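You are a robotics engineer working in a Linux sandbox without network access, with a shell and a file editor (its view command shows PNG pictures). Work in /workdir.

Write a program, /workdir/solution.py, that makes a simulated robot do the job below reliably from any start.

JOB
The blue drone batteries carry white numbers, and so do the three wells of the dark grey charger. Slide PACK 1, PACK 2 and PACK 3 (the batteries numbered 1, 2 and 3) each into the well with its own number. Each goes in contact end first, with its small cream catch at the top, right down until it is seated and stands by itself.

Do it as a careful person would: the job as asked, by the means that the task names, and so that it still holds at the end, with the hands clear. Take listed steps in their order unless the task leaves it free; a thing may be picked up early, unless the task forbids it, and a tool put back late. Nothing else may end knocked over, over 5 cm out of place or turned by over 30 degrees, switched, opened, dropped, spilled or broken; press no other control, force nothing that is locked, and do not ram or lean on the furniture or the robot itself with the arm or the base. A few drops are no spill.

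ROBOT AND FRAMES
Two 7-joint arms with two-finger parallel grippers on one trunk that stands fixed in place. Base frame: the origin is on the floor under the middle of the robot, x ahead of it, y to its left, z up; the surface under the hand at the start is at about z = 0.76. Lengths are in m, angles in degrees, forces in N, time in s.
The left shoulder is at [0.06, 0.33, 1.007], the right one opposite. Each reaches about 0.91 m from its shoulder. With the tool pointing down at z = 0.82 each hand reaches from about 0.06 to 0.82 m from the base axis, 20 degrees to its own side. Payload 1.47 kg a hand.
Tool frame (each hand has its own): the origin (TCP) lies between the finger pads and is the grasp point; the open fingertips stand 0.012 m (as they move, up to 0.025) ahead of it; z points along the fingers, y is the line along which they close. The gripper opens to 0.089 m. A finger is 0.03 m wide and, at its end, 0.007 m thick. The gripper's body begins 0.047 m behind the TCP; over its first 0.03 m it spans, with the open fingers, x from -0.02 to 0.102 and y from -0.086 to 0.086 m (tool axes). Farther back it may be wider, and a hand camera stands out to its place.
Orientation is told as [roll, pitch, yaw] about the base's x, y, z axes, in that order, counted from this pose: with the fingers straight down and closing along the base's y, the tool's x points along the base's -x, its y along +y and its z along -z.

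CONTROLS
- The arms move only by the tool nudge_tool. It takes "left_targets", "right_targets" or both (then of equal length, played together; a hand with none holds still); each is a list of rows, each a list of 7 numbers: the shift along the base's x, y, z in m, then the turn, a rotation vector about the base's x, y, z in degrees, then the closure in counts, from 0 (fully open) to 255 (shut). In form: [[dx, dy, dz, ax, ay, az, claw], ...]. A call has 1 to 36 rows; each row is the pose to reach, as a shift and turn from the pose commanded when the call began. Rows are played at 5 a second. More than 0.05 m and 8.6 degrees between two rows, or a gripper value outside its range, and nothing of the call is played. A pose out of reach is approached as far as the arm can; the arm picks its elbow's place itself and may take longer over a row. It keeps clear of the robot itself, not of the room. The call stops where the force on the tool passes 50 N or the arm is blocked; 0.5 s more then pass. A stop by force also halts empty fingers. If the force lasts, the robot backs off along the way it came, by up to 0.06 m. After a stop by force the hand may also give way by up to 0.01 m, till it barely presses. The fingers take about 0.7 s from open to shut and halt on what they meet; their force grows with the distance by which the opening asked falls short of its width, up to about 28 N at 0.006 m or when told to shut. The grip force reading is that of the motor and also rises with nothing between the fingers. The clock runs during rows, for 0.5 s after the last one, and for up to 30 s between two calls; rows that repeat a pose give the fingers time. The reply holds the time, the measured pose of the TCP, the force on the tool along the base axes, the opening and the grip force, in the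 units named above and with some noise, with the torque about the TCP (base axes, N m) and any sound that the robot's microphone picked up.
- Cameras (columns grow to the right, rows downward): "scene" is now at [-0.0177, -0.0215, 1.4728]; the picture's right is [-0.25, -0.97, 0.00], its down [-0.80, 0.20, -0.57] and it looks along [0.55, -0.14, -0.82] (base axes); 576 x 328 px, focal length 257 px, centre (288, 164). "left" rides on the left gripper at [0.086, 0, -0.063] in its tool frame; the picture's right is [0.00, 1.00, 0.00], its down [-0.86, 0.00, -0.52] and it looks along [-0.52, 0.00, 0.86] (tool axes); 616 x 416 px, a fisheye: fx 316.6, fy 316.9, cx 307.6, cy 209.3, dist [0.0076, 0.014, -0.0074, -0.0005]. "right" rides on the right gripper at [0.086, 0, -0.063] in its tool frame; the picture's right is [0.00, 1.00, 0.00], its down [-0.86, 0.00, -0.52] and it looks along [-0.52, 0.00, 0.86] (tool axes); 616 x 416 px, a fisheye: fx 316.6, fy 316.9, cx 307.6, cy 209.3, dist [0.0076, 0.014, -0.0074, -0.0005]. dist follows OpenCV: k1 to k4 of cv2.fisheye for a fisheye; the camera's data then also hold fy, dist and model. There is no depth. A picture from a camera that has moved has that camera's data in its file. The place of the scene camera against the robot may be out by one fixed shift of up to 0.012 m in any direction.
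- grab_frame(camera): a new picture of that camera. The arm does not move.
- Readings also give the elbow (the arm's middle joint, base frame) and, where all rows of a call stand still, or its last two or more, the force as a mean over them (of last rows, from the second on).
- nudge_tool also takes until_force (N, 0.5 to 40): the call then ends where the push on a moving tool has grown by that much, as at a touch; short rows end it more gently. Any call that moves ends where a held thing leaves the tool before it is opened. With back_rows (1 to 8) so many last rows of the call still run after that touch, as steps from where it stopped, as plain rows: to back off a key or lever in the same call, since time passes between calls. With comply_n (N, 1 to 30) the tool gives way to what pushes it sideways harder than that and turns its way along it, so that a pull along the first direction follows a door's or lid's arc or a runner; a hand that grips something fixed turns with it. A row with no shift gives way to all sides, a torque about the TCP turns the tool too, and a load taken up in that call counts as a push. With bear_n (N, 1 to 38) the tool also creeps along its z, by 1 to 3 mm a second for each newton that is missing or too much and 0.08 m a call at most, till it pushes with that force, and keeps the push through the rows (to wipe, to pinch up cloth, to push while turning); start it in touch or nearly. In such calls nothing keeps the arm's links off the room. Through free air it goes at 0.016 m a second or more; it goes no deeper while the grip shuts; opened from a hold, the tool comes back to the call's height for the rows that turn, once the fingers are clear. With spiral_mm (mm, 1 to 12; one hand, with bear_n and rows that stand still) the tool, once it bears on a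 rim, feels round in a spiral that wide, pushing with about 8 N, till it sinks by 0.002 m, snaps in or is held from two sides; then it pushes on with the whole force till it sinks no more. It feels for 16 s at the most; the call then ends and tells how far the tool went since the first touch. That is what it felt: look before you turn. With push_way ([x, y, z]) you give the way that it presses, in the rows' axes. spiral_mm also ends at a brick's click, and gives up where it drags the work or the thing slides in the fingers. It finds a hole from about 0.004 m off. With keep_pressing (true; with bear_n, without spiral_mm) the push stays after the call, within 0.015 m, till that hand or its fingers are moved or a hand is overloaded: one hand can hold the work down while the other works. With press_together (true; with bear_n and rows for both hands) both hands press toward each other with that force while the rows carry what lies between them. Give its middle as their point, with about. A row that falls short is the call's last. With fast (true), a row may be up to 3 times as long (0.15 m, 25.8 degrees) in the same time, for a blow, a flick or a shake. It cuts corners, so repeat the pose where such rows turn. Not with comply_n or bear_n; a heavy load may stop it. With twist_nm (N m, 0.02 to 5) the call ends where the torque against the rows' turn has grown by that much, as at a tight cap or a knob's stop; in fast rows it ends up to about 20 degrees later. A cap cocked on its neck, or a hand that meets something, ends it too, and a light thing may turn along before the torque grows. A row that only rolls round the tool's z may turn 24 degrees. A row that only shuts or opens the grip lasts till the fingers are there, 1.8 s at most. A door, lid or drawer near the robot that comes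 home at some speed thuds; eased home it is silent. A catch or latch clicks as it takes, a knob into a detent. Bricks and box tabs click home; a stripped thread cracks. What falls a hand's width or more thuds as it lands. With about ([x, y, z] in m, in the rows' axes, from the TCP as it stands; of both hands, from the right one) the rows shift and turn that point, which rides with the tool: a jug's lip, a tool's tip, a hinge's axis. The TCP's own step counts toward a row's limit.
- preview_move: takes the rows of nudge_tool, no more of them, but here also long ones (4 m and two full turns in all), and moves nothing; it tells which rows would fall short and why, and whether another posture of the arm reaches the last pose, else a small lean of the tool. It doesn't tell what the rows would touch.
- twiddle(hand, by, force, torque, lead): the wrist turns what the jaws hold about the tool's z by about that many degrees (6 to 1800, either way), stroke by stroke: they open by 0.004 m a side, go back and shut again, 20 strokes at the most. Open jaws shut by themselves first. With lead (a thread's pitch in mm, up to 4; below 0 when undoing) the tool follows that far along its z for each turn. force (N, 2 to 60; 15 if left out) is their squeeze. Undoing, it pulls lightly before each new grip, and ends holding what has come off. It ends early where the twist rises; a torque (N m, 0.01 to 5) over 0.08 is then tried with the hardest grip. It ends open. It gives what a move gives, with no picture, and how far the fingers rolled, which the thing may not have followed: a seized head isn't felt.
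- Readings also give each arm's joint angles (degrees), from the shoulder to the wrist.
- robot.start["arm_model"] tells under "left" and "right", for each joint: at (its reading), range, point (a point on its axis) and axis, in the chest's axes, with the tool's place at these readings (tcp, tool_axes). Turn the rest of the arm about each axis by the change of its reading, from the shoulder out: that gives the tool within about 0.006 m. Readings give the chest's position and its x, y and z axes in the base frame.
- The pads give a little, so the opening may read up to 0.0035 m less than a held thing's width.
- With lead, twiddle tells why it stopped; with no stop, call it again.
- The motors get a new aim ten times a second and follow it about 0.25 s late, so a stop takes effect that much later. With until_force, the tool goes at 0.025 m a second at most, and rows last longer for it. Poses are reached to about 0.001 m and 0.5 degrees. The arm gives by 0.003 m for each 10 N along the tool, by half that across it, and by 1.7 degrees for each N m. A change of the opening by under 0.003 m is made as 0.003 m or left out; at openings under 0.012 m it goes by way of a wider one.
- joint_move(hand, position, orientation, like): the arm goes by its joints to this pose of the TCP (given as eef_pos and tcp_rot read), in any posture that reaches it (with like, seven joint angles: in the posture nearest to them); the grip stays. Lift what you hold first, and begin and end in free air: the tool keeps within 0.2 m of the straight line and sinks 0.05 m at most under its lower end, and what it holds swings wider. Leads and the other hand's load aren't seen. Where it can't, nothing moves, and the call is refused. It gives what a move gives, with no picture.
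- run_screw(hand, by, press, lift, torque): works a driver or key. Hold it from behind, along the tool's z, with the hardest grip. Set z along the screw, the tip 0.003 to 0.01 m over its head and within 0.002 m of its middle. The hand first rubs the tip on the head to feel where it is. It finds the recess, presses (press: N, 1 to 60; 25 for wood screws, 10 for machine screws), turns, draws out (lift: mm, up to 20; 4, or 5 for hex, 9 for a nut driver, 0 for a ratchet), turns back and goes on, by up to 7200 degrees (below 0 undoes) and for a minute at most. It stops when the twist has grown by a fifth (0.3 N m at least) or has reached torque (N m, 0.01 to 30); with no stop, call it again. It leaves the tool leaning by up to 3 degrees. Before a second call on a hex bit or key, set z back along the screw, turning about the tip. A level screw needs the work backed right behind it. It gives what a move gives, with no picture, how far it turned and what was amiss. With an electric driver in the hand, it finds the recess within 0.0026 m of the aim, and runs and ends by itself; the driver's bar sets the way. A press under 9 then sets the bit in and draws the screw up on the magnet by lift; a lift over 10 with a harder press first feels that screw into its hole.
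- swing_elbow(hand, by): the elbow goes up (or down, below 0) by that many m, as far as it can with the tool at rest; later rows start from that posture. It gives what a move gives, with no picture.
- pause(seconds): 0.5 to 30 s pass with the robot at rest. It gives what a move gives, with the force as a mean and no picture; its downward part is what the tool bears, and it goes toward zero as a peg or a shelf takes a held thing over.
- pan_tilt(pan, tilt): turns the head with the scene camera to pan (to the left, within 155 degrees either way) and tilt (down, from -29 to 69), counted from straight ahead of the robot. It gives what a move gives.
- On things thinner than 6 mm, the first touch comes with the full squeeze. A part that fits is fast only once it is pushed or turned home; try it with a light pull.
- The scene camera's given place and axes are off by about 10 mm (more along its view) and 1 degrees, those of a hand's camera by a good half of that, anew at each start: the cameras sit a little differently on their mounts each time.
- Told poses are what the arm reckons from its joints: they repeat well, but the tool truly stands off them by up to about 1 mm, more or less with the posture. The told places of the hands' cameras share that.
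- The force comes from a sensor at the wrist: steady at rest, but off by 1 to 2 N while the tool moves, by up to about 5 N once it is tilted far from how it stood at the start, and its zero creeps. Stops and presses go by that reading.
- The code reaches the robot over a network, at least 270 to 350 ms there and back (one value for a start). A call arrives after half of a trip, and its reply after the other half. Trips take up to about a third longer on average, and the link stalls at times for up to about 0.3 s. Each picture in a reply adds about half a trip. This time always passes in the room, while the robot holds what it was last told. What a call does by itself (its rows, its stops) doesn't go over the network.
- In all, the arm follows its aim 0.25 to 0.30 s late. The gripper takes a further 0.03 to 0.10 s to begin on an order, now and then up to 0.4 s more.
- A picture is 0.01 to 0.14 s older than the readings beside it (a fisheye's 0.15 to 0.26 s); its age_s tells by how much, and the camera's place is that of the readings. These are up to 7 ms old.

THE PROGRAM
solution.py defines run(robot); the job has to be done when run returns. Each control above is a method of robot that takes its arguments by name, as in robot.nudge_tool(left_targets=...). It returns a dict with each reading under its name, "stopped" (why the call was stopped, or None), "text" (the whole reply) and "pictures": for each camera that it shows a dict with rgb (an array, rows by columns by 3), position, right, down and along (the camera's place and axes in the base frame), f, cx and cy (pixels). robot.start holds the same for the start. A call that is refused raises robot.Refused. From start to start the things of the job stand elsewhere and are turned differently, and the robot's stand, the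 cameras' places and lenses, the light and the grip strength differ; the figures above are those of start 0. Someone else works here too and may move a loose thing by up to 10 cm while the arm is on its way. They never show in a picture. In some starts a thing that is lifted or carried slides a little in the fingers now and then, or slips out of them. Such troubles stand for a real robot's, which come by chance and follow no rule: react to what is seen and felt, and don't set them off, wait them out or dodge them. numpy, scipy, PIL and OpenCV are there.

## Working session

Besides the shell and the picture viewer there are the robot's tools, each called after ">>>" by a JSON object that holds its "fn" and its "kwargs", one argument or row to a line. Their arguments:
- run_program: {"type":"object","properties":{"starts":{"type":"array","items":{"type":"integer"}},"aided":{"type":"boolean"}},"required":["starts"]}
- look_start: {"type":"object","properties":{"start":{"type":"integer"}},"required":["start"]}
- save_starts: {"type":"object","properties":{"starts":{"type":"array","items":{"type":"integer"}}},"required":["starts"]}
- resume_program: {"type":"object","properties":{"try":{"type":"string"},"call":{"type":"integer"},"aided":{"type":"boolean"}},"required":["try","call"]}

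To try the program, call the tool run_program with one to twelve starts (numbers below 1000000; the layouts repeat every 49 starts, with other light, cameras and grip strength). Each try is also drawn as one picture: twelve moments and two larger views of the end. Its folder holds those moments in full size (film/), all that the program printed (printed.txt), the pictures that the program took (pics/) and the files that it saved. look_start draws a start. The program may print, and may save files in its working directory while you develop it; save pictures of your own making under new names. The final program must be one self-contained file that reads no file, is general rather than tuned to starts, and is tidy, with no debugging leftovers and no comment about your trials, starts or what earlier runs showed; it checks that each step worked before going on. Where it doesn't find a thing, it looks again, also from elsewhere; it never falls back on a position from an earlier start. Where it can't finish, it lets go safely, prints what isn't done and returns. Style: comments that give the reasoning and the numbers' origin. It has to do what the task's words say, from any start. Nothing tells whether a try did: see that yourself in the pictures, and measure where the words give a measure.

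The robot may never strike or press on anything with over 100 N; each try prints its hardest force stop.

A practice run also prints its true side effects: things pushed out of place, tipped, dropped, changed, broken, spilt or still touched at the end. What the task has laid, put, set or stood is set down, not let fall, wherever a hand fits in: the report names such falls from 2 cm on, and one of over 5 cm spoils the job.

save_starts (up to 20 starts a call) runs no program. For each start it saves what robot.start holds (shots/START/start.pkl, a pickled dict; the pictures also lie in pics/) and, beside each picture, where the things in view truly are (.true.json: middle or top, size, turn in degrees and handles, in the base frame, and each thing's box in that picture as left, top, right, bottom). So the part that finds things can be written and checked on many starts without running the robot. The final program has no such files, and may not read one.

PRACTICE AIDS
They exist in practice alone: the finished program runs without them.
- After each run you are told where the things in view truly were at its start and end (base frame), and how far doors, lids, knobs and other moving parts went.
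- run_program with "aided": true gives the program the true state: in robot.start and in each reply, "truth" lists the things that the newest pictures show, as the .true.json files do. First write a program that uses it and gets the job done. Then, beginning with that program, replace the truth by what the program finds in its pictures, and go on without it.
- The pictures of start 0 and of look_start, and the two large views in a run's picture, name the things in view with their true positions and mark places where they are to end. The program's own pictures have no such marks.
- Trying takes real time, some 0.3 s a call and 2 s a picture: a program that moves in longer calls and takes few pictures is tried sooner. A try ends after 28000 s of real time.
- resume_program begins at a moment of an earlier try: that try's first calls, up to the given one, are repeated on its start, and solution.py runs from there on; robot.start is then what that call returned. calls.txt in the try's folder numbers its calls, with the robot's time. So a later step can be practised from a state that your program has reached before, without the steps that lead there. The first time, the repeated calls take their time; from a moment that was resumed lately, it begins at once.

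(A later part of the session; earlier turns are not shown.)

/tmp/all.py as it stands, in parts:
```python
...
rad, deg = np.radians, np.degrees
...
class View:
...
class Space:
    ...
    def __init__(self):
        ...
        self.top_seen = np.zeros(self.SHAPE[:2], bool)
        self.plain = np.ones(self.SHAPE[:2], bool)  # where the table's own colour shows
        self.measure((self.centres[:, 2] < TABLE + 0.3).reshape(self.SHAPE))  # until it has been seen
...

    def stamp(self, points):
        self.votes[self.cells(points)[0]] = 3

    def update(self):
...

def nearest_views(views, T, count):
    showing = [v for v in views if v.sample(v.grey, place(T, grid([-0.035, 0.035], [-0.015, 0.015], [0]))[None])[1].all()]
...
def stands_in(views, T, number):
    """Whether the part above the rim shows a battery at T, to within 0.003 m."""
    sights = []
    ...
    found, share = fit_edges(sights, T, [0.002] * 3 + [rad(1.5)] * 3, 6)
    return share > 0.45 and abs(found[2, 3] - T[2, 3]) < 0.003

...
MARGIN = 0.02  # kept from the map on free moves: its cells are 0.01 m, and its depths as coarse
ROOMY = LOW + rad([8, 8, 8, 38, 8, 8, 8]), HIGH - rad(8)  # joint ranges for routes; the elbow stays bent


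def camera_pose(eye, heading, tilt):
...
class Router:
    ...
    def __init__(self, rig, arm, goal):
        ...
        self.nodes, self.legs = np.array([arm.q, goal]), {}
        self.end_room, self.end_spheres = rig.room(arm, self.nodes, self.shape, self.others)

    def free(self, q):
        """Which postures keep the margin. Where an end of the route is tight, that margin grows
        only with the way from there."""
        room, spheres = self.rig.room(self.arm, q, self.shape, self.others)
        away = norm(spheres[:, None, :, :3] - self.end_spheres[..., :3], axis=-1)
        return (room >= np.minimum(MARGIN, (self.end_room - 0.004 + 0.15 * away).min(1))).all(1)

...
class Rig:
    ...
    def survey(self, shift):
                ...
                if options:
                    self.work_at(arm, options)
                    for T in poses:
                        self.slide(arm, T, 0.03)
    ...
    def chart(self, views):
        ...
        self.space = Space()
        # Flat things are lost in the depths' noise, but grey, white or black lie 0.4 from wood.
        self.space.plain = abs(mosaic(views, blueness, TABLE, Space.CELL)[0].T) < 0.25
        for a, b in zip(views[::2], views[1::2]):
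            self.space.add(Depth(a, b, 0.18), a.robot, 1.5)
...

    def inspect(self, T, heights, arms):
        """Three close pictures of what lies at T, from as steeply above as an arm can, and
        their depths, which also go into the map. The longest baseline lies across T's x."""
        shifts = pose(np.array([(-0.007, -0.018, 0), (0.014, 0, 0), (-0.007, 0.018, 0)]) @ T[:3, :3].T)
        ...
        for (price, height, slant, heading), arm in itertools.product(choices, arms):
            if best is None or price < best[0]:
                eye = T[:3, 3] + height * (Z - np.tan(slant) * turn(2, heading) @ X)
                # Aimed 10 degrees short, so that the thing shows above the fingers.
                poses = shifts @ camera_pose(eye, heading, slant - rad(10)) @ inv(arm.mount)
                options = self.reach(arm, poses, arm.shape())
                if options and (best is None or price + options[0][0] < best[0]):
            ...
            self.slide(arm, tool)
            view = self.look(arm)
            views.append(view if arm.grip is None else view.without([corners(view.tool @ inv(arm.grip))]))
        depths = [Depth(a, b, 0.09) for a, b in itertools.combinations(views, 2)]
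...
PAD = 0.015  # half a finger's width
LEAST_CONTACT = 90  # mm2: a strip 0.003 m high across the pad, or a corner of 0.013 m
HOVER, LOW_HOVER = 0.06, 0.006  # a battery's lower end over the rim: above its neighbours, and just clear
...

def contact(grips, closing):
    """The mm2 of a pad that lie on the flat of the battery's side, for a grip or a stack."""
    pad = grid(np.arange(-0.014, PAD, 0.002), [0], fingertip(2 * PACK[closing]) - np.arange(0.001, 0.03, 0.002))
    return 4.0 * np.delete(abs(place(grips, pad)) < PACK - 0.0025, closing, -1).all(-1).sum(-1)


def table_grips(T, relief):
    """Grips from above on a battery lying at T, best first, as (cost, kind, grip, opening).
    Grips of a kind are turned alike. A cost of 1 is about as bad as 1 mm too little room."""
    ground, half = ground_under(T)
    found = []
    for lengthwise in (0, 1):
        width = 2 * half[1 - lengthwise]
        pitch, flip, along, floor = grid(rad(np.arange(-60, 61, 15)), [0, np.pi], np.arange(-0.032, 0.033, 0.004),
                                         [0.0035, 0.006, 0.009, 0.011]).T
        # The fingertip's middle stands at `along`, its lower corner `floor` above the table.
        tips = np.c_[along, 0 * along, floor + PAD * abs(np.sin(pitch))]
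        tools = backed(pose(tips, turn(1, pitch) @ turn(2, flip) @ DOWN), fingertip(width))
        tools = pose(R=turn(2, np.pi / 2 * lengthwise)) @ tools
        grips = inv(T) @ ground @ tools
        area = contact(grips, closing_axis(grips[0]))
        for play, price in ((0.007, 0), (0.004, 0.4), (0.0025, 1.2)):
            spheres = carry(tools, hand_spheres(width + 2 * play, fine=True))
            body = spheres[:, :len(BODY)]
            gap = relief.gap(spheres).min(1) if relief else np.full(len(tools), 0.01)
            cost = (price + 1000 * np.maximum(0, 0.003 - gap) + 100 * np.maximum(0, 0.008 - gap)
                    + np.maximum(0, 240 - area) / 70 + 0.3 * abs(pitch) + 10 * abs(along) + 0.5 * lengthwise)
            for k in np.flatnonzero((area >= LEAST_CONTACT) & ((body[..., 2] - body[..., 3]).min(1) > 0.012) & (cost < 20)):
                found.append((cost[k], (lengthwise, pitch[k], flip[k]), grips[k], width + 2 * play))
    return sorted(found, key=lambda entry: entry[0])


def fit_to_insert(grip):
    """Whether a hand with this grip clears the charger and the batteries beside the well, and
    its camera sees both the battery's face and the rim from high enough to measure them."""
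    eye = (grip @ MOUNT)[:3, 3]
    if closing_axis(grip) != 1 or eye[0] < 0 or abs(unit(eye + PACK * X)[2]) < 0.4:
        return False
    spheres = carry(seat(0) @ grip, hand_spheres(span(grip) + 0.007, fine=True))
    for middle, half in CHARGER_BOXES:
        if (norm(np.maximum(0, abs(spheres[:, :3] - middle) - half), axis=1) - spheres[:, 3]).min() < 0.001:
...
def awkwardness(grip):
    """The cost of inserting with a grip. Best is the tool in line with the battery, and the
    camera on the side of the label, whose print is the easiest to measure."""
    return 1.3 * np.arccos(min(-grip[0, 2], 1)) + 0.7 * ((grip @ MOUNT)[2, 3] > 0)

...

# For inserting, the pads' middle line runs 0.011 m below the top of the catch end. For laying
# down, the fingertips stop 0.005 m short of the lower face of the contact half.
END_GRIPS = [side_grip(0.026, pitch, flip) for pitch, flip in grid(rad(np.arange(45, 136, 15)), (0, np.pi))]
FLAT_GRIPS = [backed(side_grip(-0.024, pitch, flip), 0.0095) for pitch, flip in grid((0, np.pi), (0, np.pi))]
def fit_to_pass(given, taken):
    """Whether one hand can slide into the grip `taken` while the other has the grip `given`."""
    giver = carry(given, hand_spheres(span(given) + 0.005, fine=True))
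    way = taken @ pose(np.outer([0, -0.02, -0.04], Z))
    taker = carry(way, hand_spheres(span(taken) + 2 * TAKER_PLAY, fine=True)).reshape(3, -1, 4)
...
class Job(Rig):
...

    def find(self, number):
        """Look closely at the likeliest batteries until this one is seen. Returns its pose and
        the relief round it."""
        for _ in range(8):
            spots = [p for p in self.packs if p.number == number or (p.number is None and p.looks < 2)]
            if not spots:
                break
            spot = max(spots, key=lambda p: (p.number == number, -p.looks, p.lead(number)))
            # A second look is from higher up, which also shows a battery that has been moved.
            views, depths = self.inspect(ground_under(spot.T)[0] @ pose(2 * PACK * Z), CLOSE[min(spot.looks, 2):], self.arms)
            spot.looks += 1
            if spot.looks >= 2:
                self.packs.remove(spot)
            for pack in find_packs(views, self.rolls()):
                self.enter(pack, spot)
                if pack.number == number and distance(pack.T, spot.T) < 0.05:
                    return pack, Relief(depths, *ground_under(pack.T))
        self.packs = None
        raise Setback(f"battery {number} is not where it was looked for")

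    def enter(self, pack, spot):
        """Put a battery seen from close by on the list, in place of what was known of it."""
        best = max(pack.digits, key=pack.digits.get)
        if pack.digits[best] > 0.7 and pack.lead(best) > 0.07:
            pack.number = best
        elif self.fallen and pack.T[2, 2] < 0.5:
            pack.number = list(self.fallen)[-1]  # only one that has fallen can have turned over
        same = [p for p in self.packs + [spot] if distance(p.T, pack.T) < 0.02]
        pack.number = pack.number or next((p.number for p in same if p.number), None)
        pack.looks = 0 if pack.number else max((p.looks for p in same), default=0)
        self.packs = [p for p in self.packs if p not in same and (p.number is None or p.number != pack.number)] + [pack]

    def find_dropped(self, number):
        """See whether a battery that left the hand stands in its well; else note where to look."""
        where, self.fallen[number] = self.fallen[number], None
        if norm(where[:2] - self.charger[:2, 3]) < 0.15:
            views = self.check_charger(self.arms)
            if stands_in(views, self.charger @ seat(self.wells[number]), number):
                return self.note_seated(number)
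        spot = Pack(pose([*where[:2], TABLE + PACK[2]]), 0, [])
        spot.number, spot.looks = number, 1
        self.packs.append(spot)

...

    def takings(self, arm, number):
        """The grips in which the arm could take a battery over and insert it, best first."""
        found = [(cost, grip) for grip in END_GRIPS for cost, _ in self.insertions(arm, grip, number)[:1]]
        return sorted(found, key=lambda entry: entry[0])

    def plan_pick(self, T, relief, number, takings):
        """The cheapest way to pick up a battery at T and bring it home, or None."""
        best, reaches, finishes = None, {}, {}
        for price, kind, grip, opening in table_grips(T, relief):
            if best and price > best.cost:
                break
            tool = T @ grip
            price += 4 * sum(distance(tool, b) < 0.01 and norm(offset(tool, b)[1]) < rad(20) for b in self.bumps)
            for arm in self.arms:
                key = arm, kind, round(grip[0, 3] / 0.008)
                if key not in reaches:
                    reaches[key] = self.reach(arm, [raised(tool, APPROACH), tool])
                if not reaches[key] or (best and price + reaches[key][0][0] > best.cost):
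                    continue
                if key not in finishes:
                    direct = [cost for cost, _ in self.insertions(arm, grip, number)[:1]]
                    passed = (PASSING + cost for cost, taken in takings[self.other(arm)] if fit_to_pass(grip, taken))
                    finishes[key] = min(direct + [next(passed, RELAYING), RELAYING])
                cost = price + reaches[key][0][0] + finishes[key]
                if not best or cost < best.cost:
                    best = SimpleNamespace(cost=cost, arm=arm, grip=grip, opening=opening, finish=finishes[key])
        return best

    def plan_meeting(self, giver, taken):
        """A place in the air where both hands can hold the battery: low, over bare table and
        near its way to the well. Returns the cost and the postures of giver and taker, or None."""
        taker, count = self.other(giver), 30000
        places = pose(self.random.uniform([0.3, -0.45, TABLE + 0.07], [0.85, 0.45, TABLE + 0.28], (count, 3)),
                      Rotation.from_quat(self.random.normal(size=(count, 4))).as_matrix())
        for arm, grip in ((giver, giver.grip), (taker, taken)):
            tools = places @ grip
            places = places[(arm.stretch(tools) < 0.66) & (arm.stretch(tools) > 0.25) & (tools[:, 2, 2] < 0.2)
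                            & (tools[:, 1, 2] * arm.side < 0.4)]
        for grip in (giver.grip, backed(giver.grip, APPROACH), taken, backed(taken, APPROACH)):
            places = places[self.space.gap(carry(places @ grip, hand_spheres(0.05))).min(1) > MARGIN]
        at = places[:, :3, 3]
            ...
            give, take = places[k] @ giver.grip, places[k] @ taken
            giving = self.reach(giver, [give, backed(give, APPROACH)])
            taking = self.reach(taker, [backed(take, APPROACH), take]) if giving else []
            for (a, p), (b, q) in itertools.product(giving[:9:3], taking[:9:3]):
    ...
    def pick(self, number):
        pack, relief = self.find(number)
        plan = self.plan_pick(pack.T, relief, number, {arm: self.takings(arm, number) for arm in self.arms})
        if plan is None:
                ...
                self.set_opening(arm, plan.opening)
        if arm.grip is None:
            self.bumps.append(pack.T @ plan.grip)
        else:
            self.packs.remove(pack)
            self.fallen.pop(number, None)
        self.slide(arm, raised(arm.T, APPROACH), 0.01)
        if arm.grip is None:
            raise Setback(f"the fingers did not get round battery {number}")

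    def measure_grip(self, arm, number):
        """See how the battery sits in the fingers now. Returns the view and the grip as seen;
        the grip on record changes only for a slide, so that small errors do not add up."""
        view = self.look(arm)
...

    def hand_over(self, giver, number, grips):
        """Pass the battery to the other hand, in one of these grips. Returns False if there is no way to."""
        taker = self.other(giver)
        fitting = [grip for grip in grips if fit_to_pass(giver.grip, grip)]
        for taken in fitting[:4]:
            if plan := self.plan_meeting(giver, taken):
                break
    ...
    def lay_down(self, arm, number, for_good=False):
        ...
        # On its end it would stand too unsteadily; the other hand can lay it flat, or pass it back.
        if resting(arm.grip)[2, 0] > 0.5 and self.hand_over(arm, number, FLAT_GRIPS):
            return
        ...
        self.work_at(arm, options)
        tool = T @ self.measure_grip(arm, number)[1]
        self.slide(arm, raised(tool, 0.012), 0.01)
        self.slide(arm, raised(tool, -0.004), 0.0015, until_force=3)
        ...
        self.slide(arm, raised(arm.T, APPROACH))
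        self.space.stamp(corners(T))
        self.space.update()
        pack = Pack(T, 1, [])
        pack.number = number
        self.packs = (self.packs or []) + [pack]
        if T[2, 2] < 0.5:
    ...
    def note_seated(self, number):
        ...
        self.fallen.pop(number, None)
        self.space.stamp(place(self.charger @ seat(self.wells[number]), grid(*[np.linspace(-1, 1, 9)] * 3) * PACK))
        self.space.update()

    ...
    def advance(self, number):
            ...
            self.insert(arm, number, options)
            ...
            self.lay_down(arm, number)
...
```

```bash
cd /workdir && cat > /tmp/e.py <<'E'
exec(open('/workdir/dev/ed.py').read())
sub('p7','''self.shape, self.others)

    def free(self, q):''','''self.shape, self.others)
        ends = self.end_spheres[..., :2].reshape(-1, 2)
        self.bounds = np.minimum(ROOM[0], ends.min(0) - 0.05), np.maximum(ROOM[1], ends.max(0) + 0.05)

    def free(self, q):''')
sub('p7','''        return (room >= np.minimum(MARGIN, (self.end_room - 0.004 + 0.15 * away).min(1))).all(1)''','''        inside = ((spheres[..., :2] > self.bounds[0]) & (spheres[..., :2] < self.bounds[1])).all(2)
        return (inside & (room >= np.minimum(MARGIN, (self.end_room - 0.004 + 0.15 * away).min(1)))).all(1)''')
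sub('p7','''the elbow stays bent
''','''the elbow stays bent
ROOM = (-0.3, -0.7), (0.85, 0.7)  # routes stay over this patch of floor: the survey shows little beyond it
''')
cut('p8','def contact(grips, closing):','def fit_to_insert(','''def contact(grips, closing):
    """The mm2 of the worse pad that lie on the flat of the battery's side, for a grip or a stack."""
    width = 2 * PACK[closing]
    pads = grid(np.arange(-0.014, PAD, 0.002), [-width / 2, width / 2], fingertip(width) - np.arange(0.001, 0.03, 0.002))
    on = np.delete(abs(place(grips, pads)) < PACK - 0.003, closing, -1).all(-1)
    return 4.0 * np.minimum(on[..., pads[:, 1] < 0].sum(-1), on[..., pads[:, 1] > 0].sum(-1))


def askew(grip):
    """Whether the pads meet the battery's sides at an angle. That is good enough to move it."""
    return abs(grip[:3, 1]).max() < np.cos(rad(6))


def table_grips(T, relief):
    """Grips from above on a battery lying at T, best first, as (cost, kind, grip, opening).
    Grips of a kind are turned alike. A cost of 1 is about as bad as 1 mm too little room."""
    ground, half = ground_under(T)
    found = []
    # Leaning sideways gains reach; at 10 degrees both pads still meet the flat of the long sides.
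    for lengthwise, lean in ((0, 0), (1, 0), (0, rad(10)), (0, rad(-10))):
        width = 2 * half[1 - lengthwise]
        pitch, flip, along, floor = grid(rad(np.arange(-60, 61, 7.5)), [0, np.pi], np.arange(-0.036, 0.037, 0.004),
                                         [0.0035, 0.006, 0.0085, 0.011]).T
        # The fingertips' middle stands at `along`, their lowest corner `floor` above the table.
        tips = np.c_[along, 0 * along, floor + PAD * abs(np.sin(pitch)) + width / 2 * abs(np.sin(lean))]
        tools = backed(pose(tips, turn(0, lean) @ turn(1, pitch) @ turn(2, flip) @ DOWN), fingertip(width))
        tools = pose(R=turn(2, np.pi / 2 * lengthwise)) @ tools
        grips = inv(T) @ ground @ tools
        area, body = contact(grips, closing_axis(grips[0])), carry(tools, BODY)
        good = np.flatnonzero((area >= LEAST_CONTACT) & ((body[..., 2] - body[..., 3]).min(1) > 0.012))
        base = np.maximum(0, 240 - area) / 70 + 0.3 * abs(pitch) + 10 * abs(along) + 0.5 * lengthwise + 6 * abs(lean)
        gap = np.full(len(good), np.inf)
        for play, price in ((0.0025, 1.2), (0.004, 0.4), (0.007, 0)):  # as they shut, fingers pass the narrower ones
            spheres = carry(tools[good], hand_spheres(width + 2 * play, fine=True))
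            for share in (0, 0.5, 1) if relief.way_out.any() else (0,):
                gap = np.minimum(gap, relief.gap(spheres + np.r_[share * relief.way_out, 0]).min(1))
            cost = base[good] + price + 1000 * np.maximum(0, 0.003 - gap) + 100 * np.maximum(0, 0.008 - gap)
            found += [(c, (lengthwise, lean, pitch[k], flip[k]), grips[k], width + 2 * play)
                      for c, k, room in zip(cost, good, gap) if room > LEAST_GAP]
    return sorted(found, key=lambda entry: entry[0])


''')
sub('p8','LEAST_CONTACT = 90  # mm2: a strip 0.003 m high across the pad, or a corner of 0.013 m','''LEAST_CONTACT = 60  # mm2: a strip 0.002 m high across the pad, or a corner of 0.011 m
LEAST_GAP = -0.002  # the relief overstates things by about that much''')
sub('p8','if closing_axis(grip) != 1 or eye[0] < 0','if closing_axis(grip) != 1 or askew(grip) or eye[0] < 0')
sub('p8','''    giver = carry(given, hand_spheres(span(given) + 0.005, fine=True))
''','''    if askew(given):
        return False
    giver = carry(given, hand_spheres(span(given) + 0.005, fine=True))
''')
E
python /tmp/e.py; cat >> dev/lib.py <<'E'
def planstate(f):
    st=pickle.load(open(f,'rb'));job=loadstate(f);T=st['T']
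    views=next(cases(st['run'],'find_packs',(st['at'],))).v
    depths=[Depth(a,b,0.09) for a,b in itertools.combinations(views,2)]
    return job,T,st['number'],views,Relief(depths,*ground_under(T))
def reliefpic(T,relief,views,plan=None,s=2):
    g,half=ground_under(T);xs=(np.arange(171)-85)*relief.CELL
    rgb=read(views[1].rgb,views[1].project(plane(raised(g,0.012),*[np.linspace(xs[0],xs[-1],171*s)]*2)))[...,::-1]
    h=cv2.applyColorMap(np.clip(relief.height.T*3500,0,255).astype(np.uint8),cv2.COLORMAP_TURBO);h=cv2.resize(h,None,fx=s,fy=s,interpolation=0)
    m=cv2.resize((relief.height.T>0).astype(np.uint8),None,fx=s,fy=s,interpolation=0)>0
    img=rgb.copy();img[m]=(0.35*rgb[m]+0.65*h[m]).astype(np.uint8);px=lambda p:tuple(int((c/relief.CELL+85.5)*s) for c in p[:2])
    cv2.rectangle(img,px(-half),px(half),(255,255,255),1);cv2.line(img,px([0,0]),px(relief.way_out),(0,0,255),2)
    for a in (1,-1): cv2.line(img,px([0,0]),px(0.1*unit(place(inv(g),np.array([[0.06,0.33*a,0.76]]))[0])),(0,160,0) if a>0 else (160,0,0),1)
    if plan:
        for x in carry(inv(g)@T@plan.grip,hand_spheres(plan.opening,True))[12:]: 
            if x[3]<0.015: cv2.circle(img,px(x),int(x[3]/relief.CELL*s),(255,0,255),1)
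    return img[::-1].copy()
def gs(g): return f"p{(g[:3,3]*1e3).round()} z{g[:3,2].round(2)}"
E
sleep 200; cat /tmp/p0 /tmp/p1; ls /tmp/pl | tr '\n' ' '
```

```text
013_start0_114.pkl 013_start0_164.pkl 013_start0_188.pkl 013_start0_212.pkl 013_start0_62.pkl 013_start11_149.pkl 013_start11_62.pkl 013_start11_85.pkl 013_start12_59.pkl 013_start12_70.pkl 013_start12_93.pkl 013_start2_59.pkl 013_start2_83.pkl 013_start3_111.pkl 013_start3_159.pkl 013_start3_175.pkl 013_start3_191.pkl 013_start3_207.pkl 013_start3_224.pkl 013_start3_68.pkl 013_start3_88.pkl 013_start4_147.pkl 013_start4_59.pkl 013_start4_82.pkl 013_start4_99.pkl 013_start6_109.pkl 013_start6_124.pkl 013_start6_148.pkl 013_start6_67.pkl 013_start6_84.pkl 013_start7_63.pkl 013_start8_134.pkl 013_start8_152.pkl 013_start8_237.pkl 013_start8_255.pkl 013_start8_299.pkl 013_start9_109.pkl 013_start9_133.pkl 013_start9_150.pkl 013_start9_172.pkl 013_start9_238.pkl 013_start9_245.pkl 013_start9_252.pkl 013_start9_60.pkl 
```

```bash
cd /workdir && cat > /tmp/a.py <<'E'
exec(open('/workdir/dev/lib.py').read())
ims=[]
for r,at in (('013_start6',45),('013_start11',46)):
    views=next(cases(r,'find_packs',(at,))).v
    ch=[mosaic(views,lambda v:v.rgb[...,k].astype(np.float32),TABLE,0.0025)[0].T for k in (2,1,0)]
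    rgb=np.dstack(ch).astype(np.uint8)
    b=mosaic(views,blueness,TABLE,0.0025)[0].T
    old=abs(mosaic(views, blueness, TABLE, Space.CELL)[0].T) < 0.25
    img=rgb.copy();img[abs(cv2.GaussianBlur(b,(0,0),0.8))>0.22]=(255,0,255)
    ims+= [cv2.resize(i[::-1,::-1],None,fx=0.75,fy=0.75,interpolation=cv2.INTER_AREA) for i in (rgb,img)]
mont(ims,2,'v/a.png')
E
python /tmp/a.py
```

```text
(no output)
```

View /workdir/v/a.png

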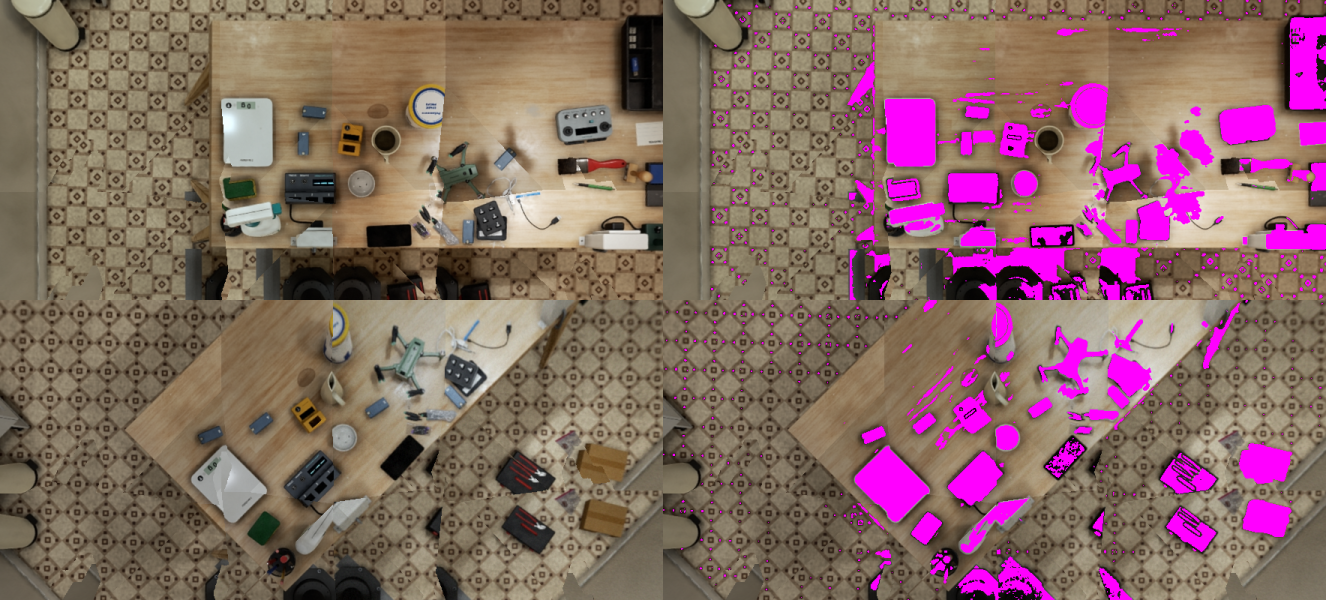

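```bash
cd /workdir && cat > /tmp/a.py <<'E'
exec(open('/workdir/dev/lib.py').read())
def roughness(view):
    image = cv2.GaussianBlur(np.log(view.rgb + np.float32(25)), (0, 0), 0.7)
    return cv2.morphologyEx(image, cv2.MORPH_GRADIENT, np.ones((3, 3), np.uint8)).max(2)
ims=[]
for r,at in (('013_start6',45),('013_start11',46),('013_start3',46),('013_start7',47)):
    views=next(cases(r,'find_packs',(at,))).v
    ch=[mosaic(views,lambda v:v.rgb[...,k].astype(np.float32),TABLE,0.0025)[0].T for k in (2,1,0)]
    rgb=np.dstack(ch).astype(np.uint8)
    b=mosaic(views,roughness,TABLE,0.0025)[0].T
    b=ndimage.maximum_filter(b,4)[::4,::4];b=np.kron(b,np.ones((4,4)))
    img=rgb.copy();img[b>0.2]=(0,255,255);img[b>0.28]=(255,0,255)
    ims+= [cv2.resize(i[::-1,::-1],None,fx=0.7,fy=0.7,interpolation=cv2.INTER_AREA) for i in (img,)]
mont(ims,2,'v/a.png')
E
python /tmp/a.py
```

```text
(no output)
```

View /workdir/v/a.png

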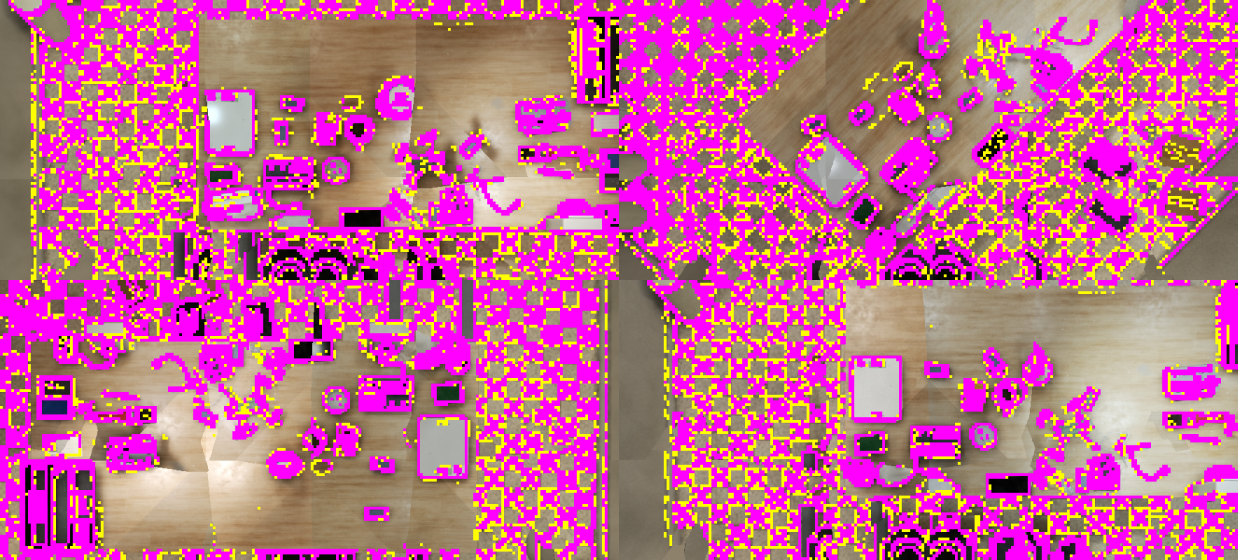

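```bash
cd /workdir && cat > /tmp/e.py <<'E'
exec(open('/workdir/dev/ed.py').read())
sub('p7','''        # Flat things are lost in the depths' noise, but grey, white or black lie 0.4 from wood.
        self.space.plain = abs(mosaic(views, blueness, TABLE, Space.CELL)[0].T) < 0.25
''','''        # Flat things are lost in the depths' noise, but their outlines are harder than wood grain.
        self.space.plain = ndimage.maximum_filter(mosaic(views, roughness, TABLE, Space.CELL / 4)[0].T, 4)[::4, ::4] < 0.25
''')
sub('p5','''def nearest_views(''','''def roughness(view):
    """The largest step in the log of any colour between neighbouring pixels."""
    image = cv2.GaussianBlur(np.log(view.rgb + np.float32(25)), (0, 0), 0.7)
    return cv2.morphologyEx(image, cv2.MORPH_GRADIENT, np.ones((3, 3), np.uint8)).max(2)


def nearest_views(''')
sub('p4',"# where the table's own colour shows","# where no thing's outline shows")
sub('p4','''    def stamp(self, points):
        self.votes[self.cells(points)[0]] = 3
''','''    def stamp(self, T, half, filled):
        """Enter a box that has been put down, or taken away."""
        cells = self.cells(place(T, grid(*[np.linspace(-1, 1, 15)] * 3) * half))[0]
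        self.votes[cells], self.plain[cells[:2]] = 3 if filled else -1, not filled
        self.update()
''')
cut('p8','def table_grips(T, relief):','        area, body = contact','''def from_above(T, lengthwise, lean, pitch, flip, along, floor):
    """Grips on a battery lying at T: across or lengthwise, leaning sideways and pitched, with
    the fingertips' middle at `along` and their lowest corner `floor` above the table."""
    ground, half = ground_under(T)
    width = 2 * half[1 - lengthwise]
    tips = np.c_[along, 0 * along, floor + PAD * abs(np.sin(pitch)) + width / 2 * abs(np.sin(lean))]
    tools = backed(pose(tips, turn(0, lean) @ turn(1, pitch) @ turn(2, flip) @ DOWN), fingertip(width))
    return inv(T) @ ground @ pose(R=turn(2, np.pi / 2 * lengthwise)) @ tools


def open_grips(T):
    """A few good grips on a battery that lies clear of everything, listed as by table_grips."""
    pitch, along, flip = np.array([(*way, flip) for way in ((0, -0.016), (rad(52), 0.024)) for flip in (0, np.pi)]).T
    return [(0, k, grip, span(grip) + 0.014) for k, grip in enumerate(from_above(T, 0, 0, pitch, flip, along, 0.0035))]


def table_grips(T, relief):
    """The grips that fit into the relief round a battery lying at T, best first, as (cost, kind,
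    grip, opening). Grips of a kind are alike. A cost of 1 is as bad as 1 mm too little room."""
    found = []
    pitch, flip, along, floor = grid(rad(np.arange(-60, 61, 7.5)), [0, np.pi], np.arange(-0.036, 0.037, 0.004),
                                     [0.0035, 0.006, 0.0085, 0.011]).T
    # Leaning sideways gains reach; at 10 degrees both pads still meet the flat of the long sides.
    for lengthwise, lean in ((0, 0), (1, 0), (0, rad(10)), (0, rad(-10))):
        grips = from_above(T, lengthwise, lean, pitch, flip, along, floor)
        tools, width = inv(ground_under(T)[0]) @ T @ grips, span(grips[0])
''')
sub('p8','''found += [(c, (lengthwise, lean, pitch[k], flip[k]), grips[k], width + 2 * play)''','''found += [(c, (lengthwise, lean, pitch[k], flip[k], round(along[k] / 0.0081)), grips[k], width + 2 * play)''')
sub('p8','''# For inserting, the pads' middle line runs 0.011 m below the top of the catch end. For laying
# down, the fingertips stop 0.005 m short of the lower face of the contact half.
END_GRIPS = [side_grip(0.026, pitch, flip) for pitch, flip in grid(rad(np.arange(45, 136, 15)), (0, np.pi))]''','''# For inserting, the pads' middle line runs 0.011 m below the top of the catch end; or 0.003 m,
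# to leave room for a hand that holds the middle. For laying down, the fingertips stop 0.005 m
# short of the lower face of the contact half.
END_GRIPS = ([side_grip(0.026, pitch, flip) for pitch, flip in grid(rad(np.arange(45, 136, 15)), (0, np.pi))]
             + [side_grip(0.034, np.pi / 2, flip) for flip in (0, np.pi)])''')
sub('p8','''    """The cost of inserting with a grip. Best is the tool in line with the battery, and the
    camera on the side of the label, whose print is the easiest to measure."""
    return 1.3 * np.arccos(min(-grip[0, 2], 1)) + 0.7 * ((grip @ MOUNT)[2, 3] > 0)''','''    """The cost of inserting with a grip. Best is a deep grip with the tool in line with the
    battery, and the camera on the side of the label, whose print is the easiest to measure."""
    return 1.3 * np.arccos(min(-grip[0, 2], 1)) + 0.7 * ((grip @ MOUNT)[2, 3] > 0) + 150 * max(0, grip[0, 3] - 0.037)''')

cut('p9','    def find(self, number):','    def find_dropped(','''    def find(self, number):
        """Look closely at the likeliest batteries until this one is seen. Returns it and the
        relief round it."""
        for _ in range(10):
            self.deduce(number)
            spots = [p for p in self.packs if p.number in (number, None) and len(p.eyes) < len(CLOSE)]
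            if not spots:
                break
            spot = max(spots, key=lambda p: (p.number == number, -len(p.eyes), p.score + 5 * p.lead(number)))
            # Each new look is from elsewhere and higher up, which also shows a battery that has been moved.
            views, depths = self.inspect(ground_under(spot.T)[0] @ pose(2 * PACK * Z), CLOSE[len(spot.eyes):],
                                         self.arms, spot.eyes)
            spot.eyes.append(views[0].T[:3, 3])
            packs = [self.enter(pack) for pack in find_packs(views, self.rolls())]
            for pack in packs:
                if pack.number == number and distance(pack.T, spot.T) < 0.04:
                    return pack, Relief(depths, *ground_under(pack.T))
        self.packs = None
        raise Setback(f"battery {number} is not where it was looked for")

    def enter(self, pack):
        """Put a battery seen from close by on the list, in place of what was known of it."""
        same = [p for p in self.packs if distance(p.T, pack.T) < 0.02]
        best = max(pack.digits, key=pack.digits.get)
        if pack.digits[best] > 0.82 and pack.lead(best) > 0.09:
            pack.number = best
        elif self.fallen and pack.T[2, 2] < 0.5:
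            pack.number = list(self.fallen)[-1]  # only one that has fallen can have turned over
        else:
            pack.number = next((p.number for p in same if p.number), None)
        if same and pack.number is None:
            pack.eyes = same[0].eyes
        self.packs = [p for p in self.packs if p not in same and (p.number is None or p.number != pack.number)] + [pack]
        return pack

    def deduce(self, number):
        """A battery whose digit stays hidden has the number that none of the others has."""
        hidden = [p for p in self.packs if p.number is None and len(p.eyes) > 1 and p.score > 0.65]
        if len(hidden) == 1 and set(STROKES) - self.seated - {p.number for p in self.packs} == {number}:
            hidden[0].number, hidden[0].eyes = number, []

''')
sub('p9','''        spot = Pack(pose([*where[:2], TABLE + PACK[2]]), 0, [])
        spot.number, spot.looks = number, 1
        self.packs.append(spot)''','''        self.packs.append(Pack(pose([*where[:2], TABLE + PACK[2]]), number=number))''')
cut('p9','    def takings(self, arm, number):','    def plan_meeting(','''    def takings(self, arm, number):
        """The grips in which the arm could take a battery over and insert it, best first, as
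        (cost, grip, posture over the well)."""
        found = [(cost, grip, q) for grip in END_GRIPS for cost, q in self.insertions(arm, grip, number)[:1]]
        return sorted(found, key=lambda entry: entry[0])

    def plan_pick(self, T, grips, number, takings):
        """The cheapest way to pick up a battery at T and bring it home, or None."""
        best, reaches, finishes = None, {}, {}
        for price, kind, grip, opening in grips:
            if best and price > best.cost:
                break
            tool = T @ grip
            price += 4 * sum(distance(tool, b) < 0.01 and norm(offset(tool, b)[1]) < rad(20) for b in self.bumps)
            for arm in self.arms:
                if (arm, kind) not in finishes:
                    direct = [cost for cost, _ in self.insertions(arm, grip, number)[:1]]
                    passed = (PASSING + cost for cost, taken, _ in takings[self.other(arm)] if fit_to_pass(grip, taken))
                    finishes[arm, kind] = min(direct + [next(passed, RELAYING), RELAYING]) if arm.stretch(tool) < 0.73 else np.inf
                finish = finishes[arm, kind]
                if price + finish < (best.cost if best else np.inf):
                    if (arm, kind) not in reaches:
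                        reaches[arm, kind] = self.reach(arm, [raised(tool, APPROACH), tool])
                    for cost, _ in reaches[arm, kind][:1]:
                        if not best or price + finish + cost < best.cost:
                            best = SimpleNamespace(cost=price + finish + cost, arm=arm, grip=grip, opening=opening, finish=finish)
        return best

    def plan_stop(self, arm, number, for_good):
        """Where on the table to set a held battery down; unless for good, where it can best be
        taken up again. Returns its pose there and the postures above it, or None."""
        takings = {a: [] if for_good else self.takings(a, number) for a in self.arms}
        spots = self.space.centres[::Space.SHAPE[2]] * [1, 1, 0]
        spots = self.random.choice(spots[self.space.bare(spots) > 0.03], 20000)
        places = pose(spots, turn(2, self.random.uniform(0, 2 * np.pi, len(spots)))) @ resting(arm.grip)
        # Battery and fingers take up 0.032 m round its long axis; the next grip needs more.
        room = self.space.bare(place(places, grid([-0.024, 0, 0.024], [0], [0]))).min(1)
        tools = places @ arm.grip
        good = (room > 0.032) & (arm.stretch(tools) < 0.7) & (self.space.gap(carry(tools, BODY)).min(1) > 0.008)
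        prices = 2 * norm(spots - arm.T[:3, 3], axis=1) + 50 * np.maximum(0, 0.07 - room) + 10 * np.maximum(0, arm.stretch(tools) - 0.62)
        helpers = [a for a in self.arms if takings[self.other(a)]]
        if helpers:  # such an arm can pass the battery on, if it reaches it with the tool upright
            prices += 30 * np.maximum(0, np.min([norm((spots - a.shoulder)[:, :2], axis=1) for a in helpers], 0) - 0.64)
        found = []
        for k in np.flatnonzero(good)[np.argsort((prices + self.random.uniform(0, 2, len(spots)))[good])][:300]:
            options = self.reach(arm, [raised(tools[k], APPROACH), tools[k]])
            if options:
                plan = None if for_good else self.plan_pick(places[k], open_grips(places[k]), number, takings)
                onward = plan.cost if plan and plan.finish < RELAYING else 20
                found.append((prices[k] + options[0][0] + onward, places[k], options, for_good or onward < 20))
                if sum(entry[3] for entry in found) >= 12 or len(found) >= 80:
                    break
        return min(found, key=lambda entry: entry[0])[1:3] if found else None

''')
sub('p9','def plan_meeting(self, giver, taken):','def plan_meeting(self, giver, taken, onward):')
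sub('p9','''near its way to the well. Returns the cost and the postures of giver and taker, or None."""''','''near its way to the well. onward: the posture that the taker goes on to, if it is known.
        Returns the cost and the postures of giver and taker, or None."""''')
sub('p9','''giving = self.reach(giver, [give, backed(give, APPROACH)])''','''giving = self.reach(giver, [give, backed(give, APPROACH)], near=giver.q)''')
sub('p9','''[backed(take, APPROACH), take]) if giving''','''[backed(take, APPROACH), take], near=onward) if giving''')
sub('p9','''plan = self.plan_pick(pack.T, relief, number,''','''plan = self.plan_pick(pack.T, table_grips(pack.T, relief), number,''')
cut('p9','        if arm.grip is None:\n            self.bumps','    def measure_grip(','''        if arm.grip is None:
            self.bumps.append(pack.T @ plan.grip)
            self.slide(arm, raised(arm.T, APPROACH), 0.01)
            raise Setback(f"the fingers did not get round battery {number}")
        self.packs.remove(pack)
        self.fallen.pop(number, None)
        self.space.stamp(T, PACK + 0.008, False)
        if relief.way_out.any():
            self.slide(arm, pose(ground_under(pack.T)[0][:3, :3] @ relief.way_out + 0.002 * Z) @ arm.T, 0.004, until_force=6)
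        self.slide(arm, raised(arm.T, APPROACH), 0.01)

''')
sub('p9','''        view = self.look(arm)
        held, slid = fit_held(view, view.tool''','''        view = self.look(arm)
        held, slid = fit_held(view, view.tool''')
sub('p9','''    def hand_over(self, giver, number, grips):
        """Pass the battery to the other hand, in one of these grips. Returns False if there is no way to."""
        taker = self.other(giver)
        fitting = [grip for grip in grips if fit_to_pass(giver.grip, grip)]
        for taken in fitting[:4]:
            if plan := self.plan_meeting(giver, taken):''','''    def hand_over(self, giver, number, takings):
        """Pass the battery to the other hand in one of these ways. Returns False if none fits."""
        taker = self.other(giver)
        for _, taken, onward in [way for way in takings if fit_to_pass(giver.grip, way[1])][:4]:
            if plan := self.plan_meeting(giver, taken, onward):''')
cut('p9','        if resting(arm.grip)[2, 0] > 0.5 and','        self.work_at(arm, options)\n        tool = T @ self.measure','''        if resting(arm.grip)[2, 0] > 0.5 and self.hand_over(arm, number, [(0, grip, None) for grip in FLAT_GRIPS]):
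            return
        plan = self.plan_stop(arm, number, for_good)
        if plan is None:
            raise Setback("no room to set the battery down")
        T, options = plan
''')
sub('p9','''        tool = T @ self.measure_grip(arm, number)[1]
''','''        tool = T @ (arm.grip if askew(arm.grip) else self.measure_grip(arm, number)[1])
''')
sub('p9','''        self.space.stamp(corners(T))
        self.space.update()
        pack = Pack(T, 1, [])
        pack.number = number
        self.packs = (self.packs or []) + [pack]''','''        self.space.stamp(T, PACK, True)
        self.packs = (self.packs or []) + [Pack(T, number=number)]''')
sub('p9','''        self.space.stamp(place(self.charger @ seat(self.wells[number]), grid(*[np.linspace(-1, 1, 9)] * 3) * PACK))
        self.space.update()''','''        self.space.stamp(self.charger @ seat(self.wells[number]), PACK, True)''')
sub('p9','''[grip for _, grip in self.takings(self.other(arm), number)]''','''self.takings(self.other(arm), number)''')
sub('p7','''    def inspect(self, T, heights, arms):
        """Three close pictures of what lies at T, from as steeply above as an arm can, and
        their depths, which also go into the map. The longest baseline lies across T's x."""''','''    def inspect(self, T, heights, arms, eyes=()):
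        """Three close pictures of what lies at T, from as steeply above as an arm can but 15
        degrees from earlier eyes, and their depths, which also go into the map. The longest
        baseline lies across T's x."""''')
sub('p7','''            if best is None or price < best[0]:
                eye = T[:3, 3] + height * (Z - np.tan(slant) * turn(2, heading) @ X)
''','''            eye = T[:3, 3] + height * (Z - np.tan(slant) * turn(2, heading) @ X)
            price += 10 * any(unit(eye - T[:3, 3]) @ unit(other - T[:3, 3]) > np.cos(rad(15)) for other in eyes)
            if best is None or price < best[0]:
''')
sub('p5','abs(found[2, 3] - T[2, 3]) < 0.003','abs(found[2, 3] - T[2, 3]) < 0.004')
sub('p5','to within 0.003 m."""','to within 0.004 m."""')
E
python /tmp/e.py; cat > dev/t_plan.py <<'E'
exec(open('/workdir/dev/lib.py').read())
ims=[]
for n in sys.argv[1:]:
    f=glob.glob(f'/tmp/pl/{n}.pkl')[0]
    job,T,number,views,relief=planstate(f);t=time.process_time();job.bumps=[]
    G=table_grips(T,relief);t1=time.process_time();tk={a:job.takings(a,number) for a in job.arms};p=job.plan_pick(T,G,number,tk)
    print(n,len(G),relief.way_out,p and f"{p.arm.hand} cost {p.cost:.1f} fin {p.finish:.1f} open {p.opening:.4f} {gs(p.grip)} gap {1e3*relief.gap(carry(inv(ground_under(T)[0])@T@p.grip,hand_spheres(p.opening,True))).min():.1f} area {contact(p.grip,closing_axis(p.grip))}",round(t1-t,1),round(time.process_time()-t1,1))
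    ims.append(reliefpic(T,relief,views,p))
mont(ims,4,'v/a.png')
E
python dev/t_plan.py 013_start7_63 013_start9_238 013_start3_159 013_start3_68 013_start2_59 013_start2_83 013_start11_149 013_start11_62 013_start4_59 013_start4_82 013_start6_67 013_start8_134
```

```text
013_start7_63 1625 [0. 0. 0.] right cost 12.0 fin 6.0 open 0.0490 p[-26.   4.  24.] z[-0.26 -0.17 -0.95] gap 7.0 area 76.0 0.3 0.2
013_start9_238 3991 [0. 0. 0.] right cost 10.3 fin 3.4 open 0.0490 p[-24.   0.  28.] z[-0.5  -0.   -0.87] gap 5.3 area 64.0 0.3 0.3
013_start3_159 4885 [0. 0. 0.] left cost 10.8 fin 6.0 open 0.0490 p[-9.  0. 27.] z[ 0.71 -0.   -0.71] gap 2.8 area 60.0 0.3 0.5
013_start3_68 556 [0. 0. 0.] left cost 8.1 fin 3.4 open 0.0400 p[-35.  -0.  25.] z[ 0.13  0.   -0.99] gap 3.0 area 76.0 0.3 0.1
013_start2_59 1669 [0. 0. 0.] right cost 9.0 fin 6.0 open 0.0490 p[ 9. -0. 28.] z[ 0.13  0.   -0.99] gap 4.4 area 92.0 0.3 0.5
013_start2_83 3 [0. 0. 0.] None 0.3 0.2
013_start11_149 4970 [0. 0. 0.] right cost 8.9 fin 3.5 open 0.0430 p[-5. -0. 26.] z[-0.79  0.   -0.61] gap 3.0 area 60.0 0.3 0.7
013_start11_62 6439 [0. 0. 0.] right cost 8.1 fin 3.3 open 0.0880 p[ 0. -1. 22.] z[-0.   -0.61 -0.79] gap 2.3 area 60.0 0.3 0.4
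013_start4_59 1870 [0. 0. 0.] right cost 7.4 fin 2.0 open 0.0490 p[-42.  -0.  21.] z[ 0.26  0.   -0.97] gap 3.5 area 80.0 0.2 0.8
013_start4_82 81 [0. 0. 0.] None 0.3 0.3
013_start6_67 1794 [0. 0. 0.] right cost 6.9 fin 6.0 open 0.0490 p[20.  0. 23.] z[-0. -0. -1.] gap 6.8 area 240.0 0.3 0.4
013_start8_134 362 [0. 0. 0.] right cost 9.6 fin 6.0 open 0.0490 p[ 7.  4. 23.] z[-0.13 -0.17 -0.98] gap 3.6 area 136.0 0.3 0.2
```

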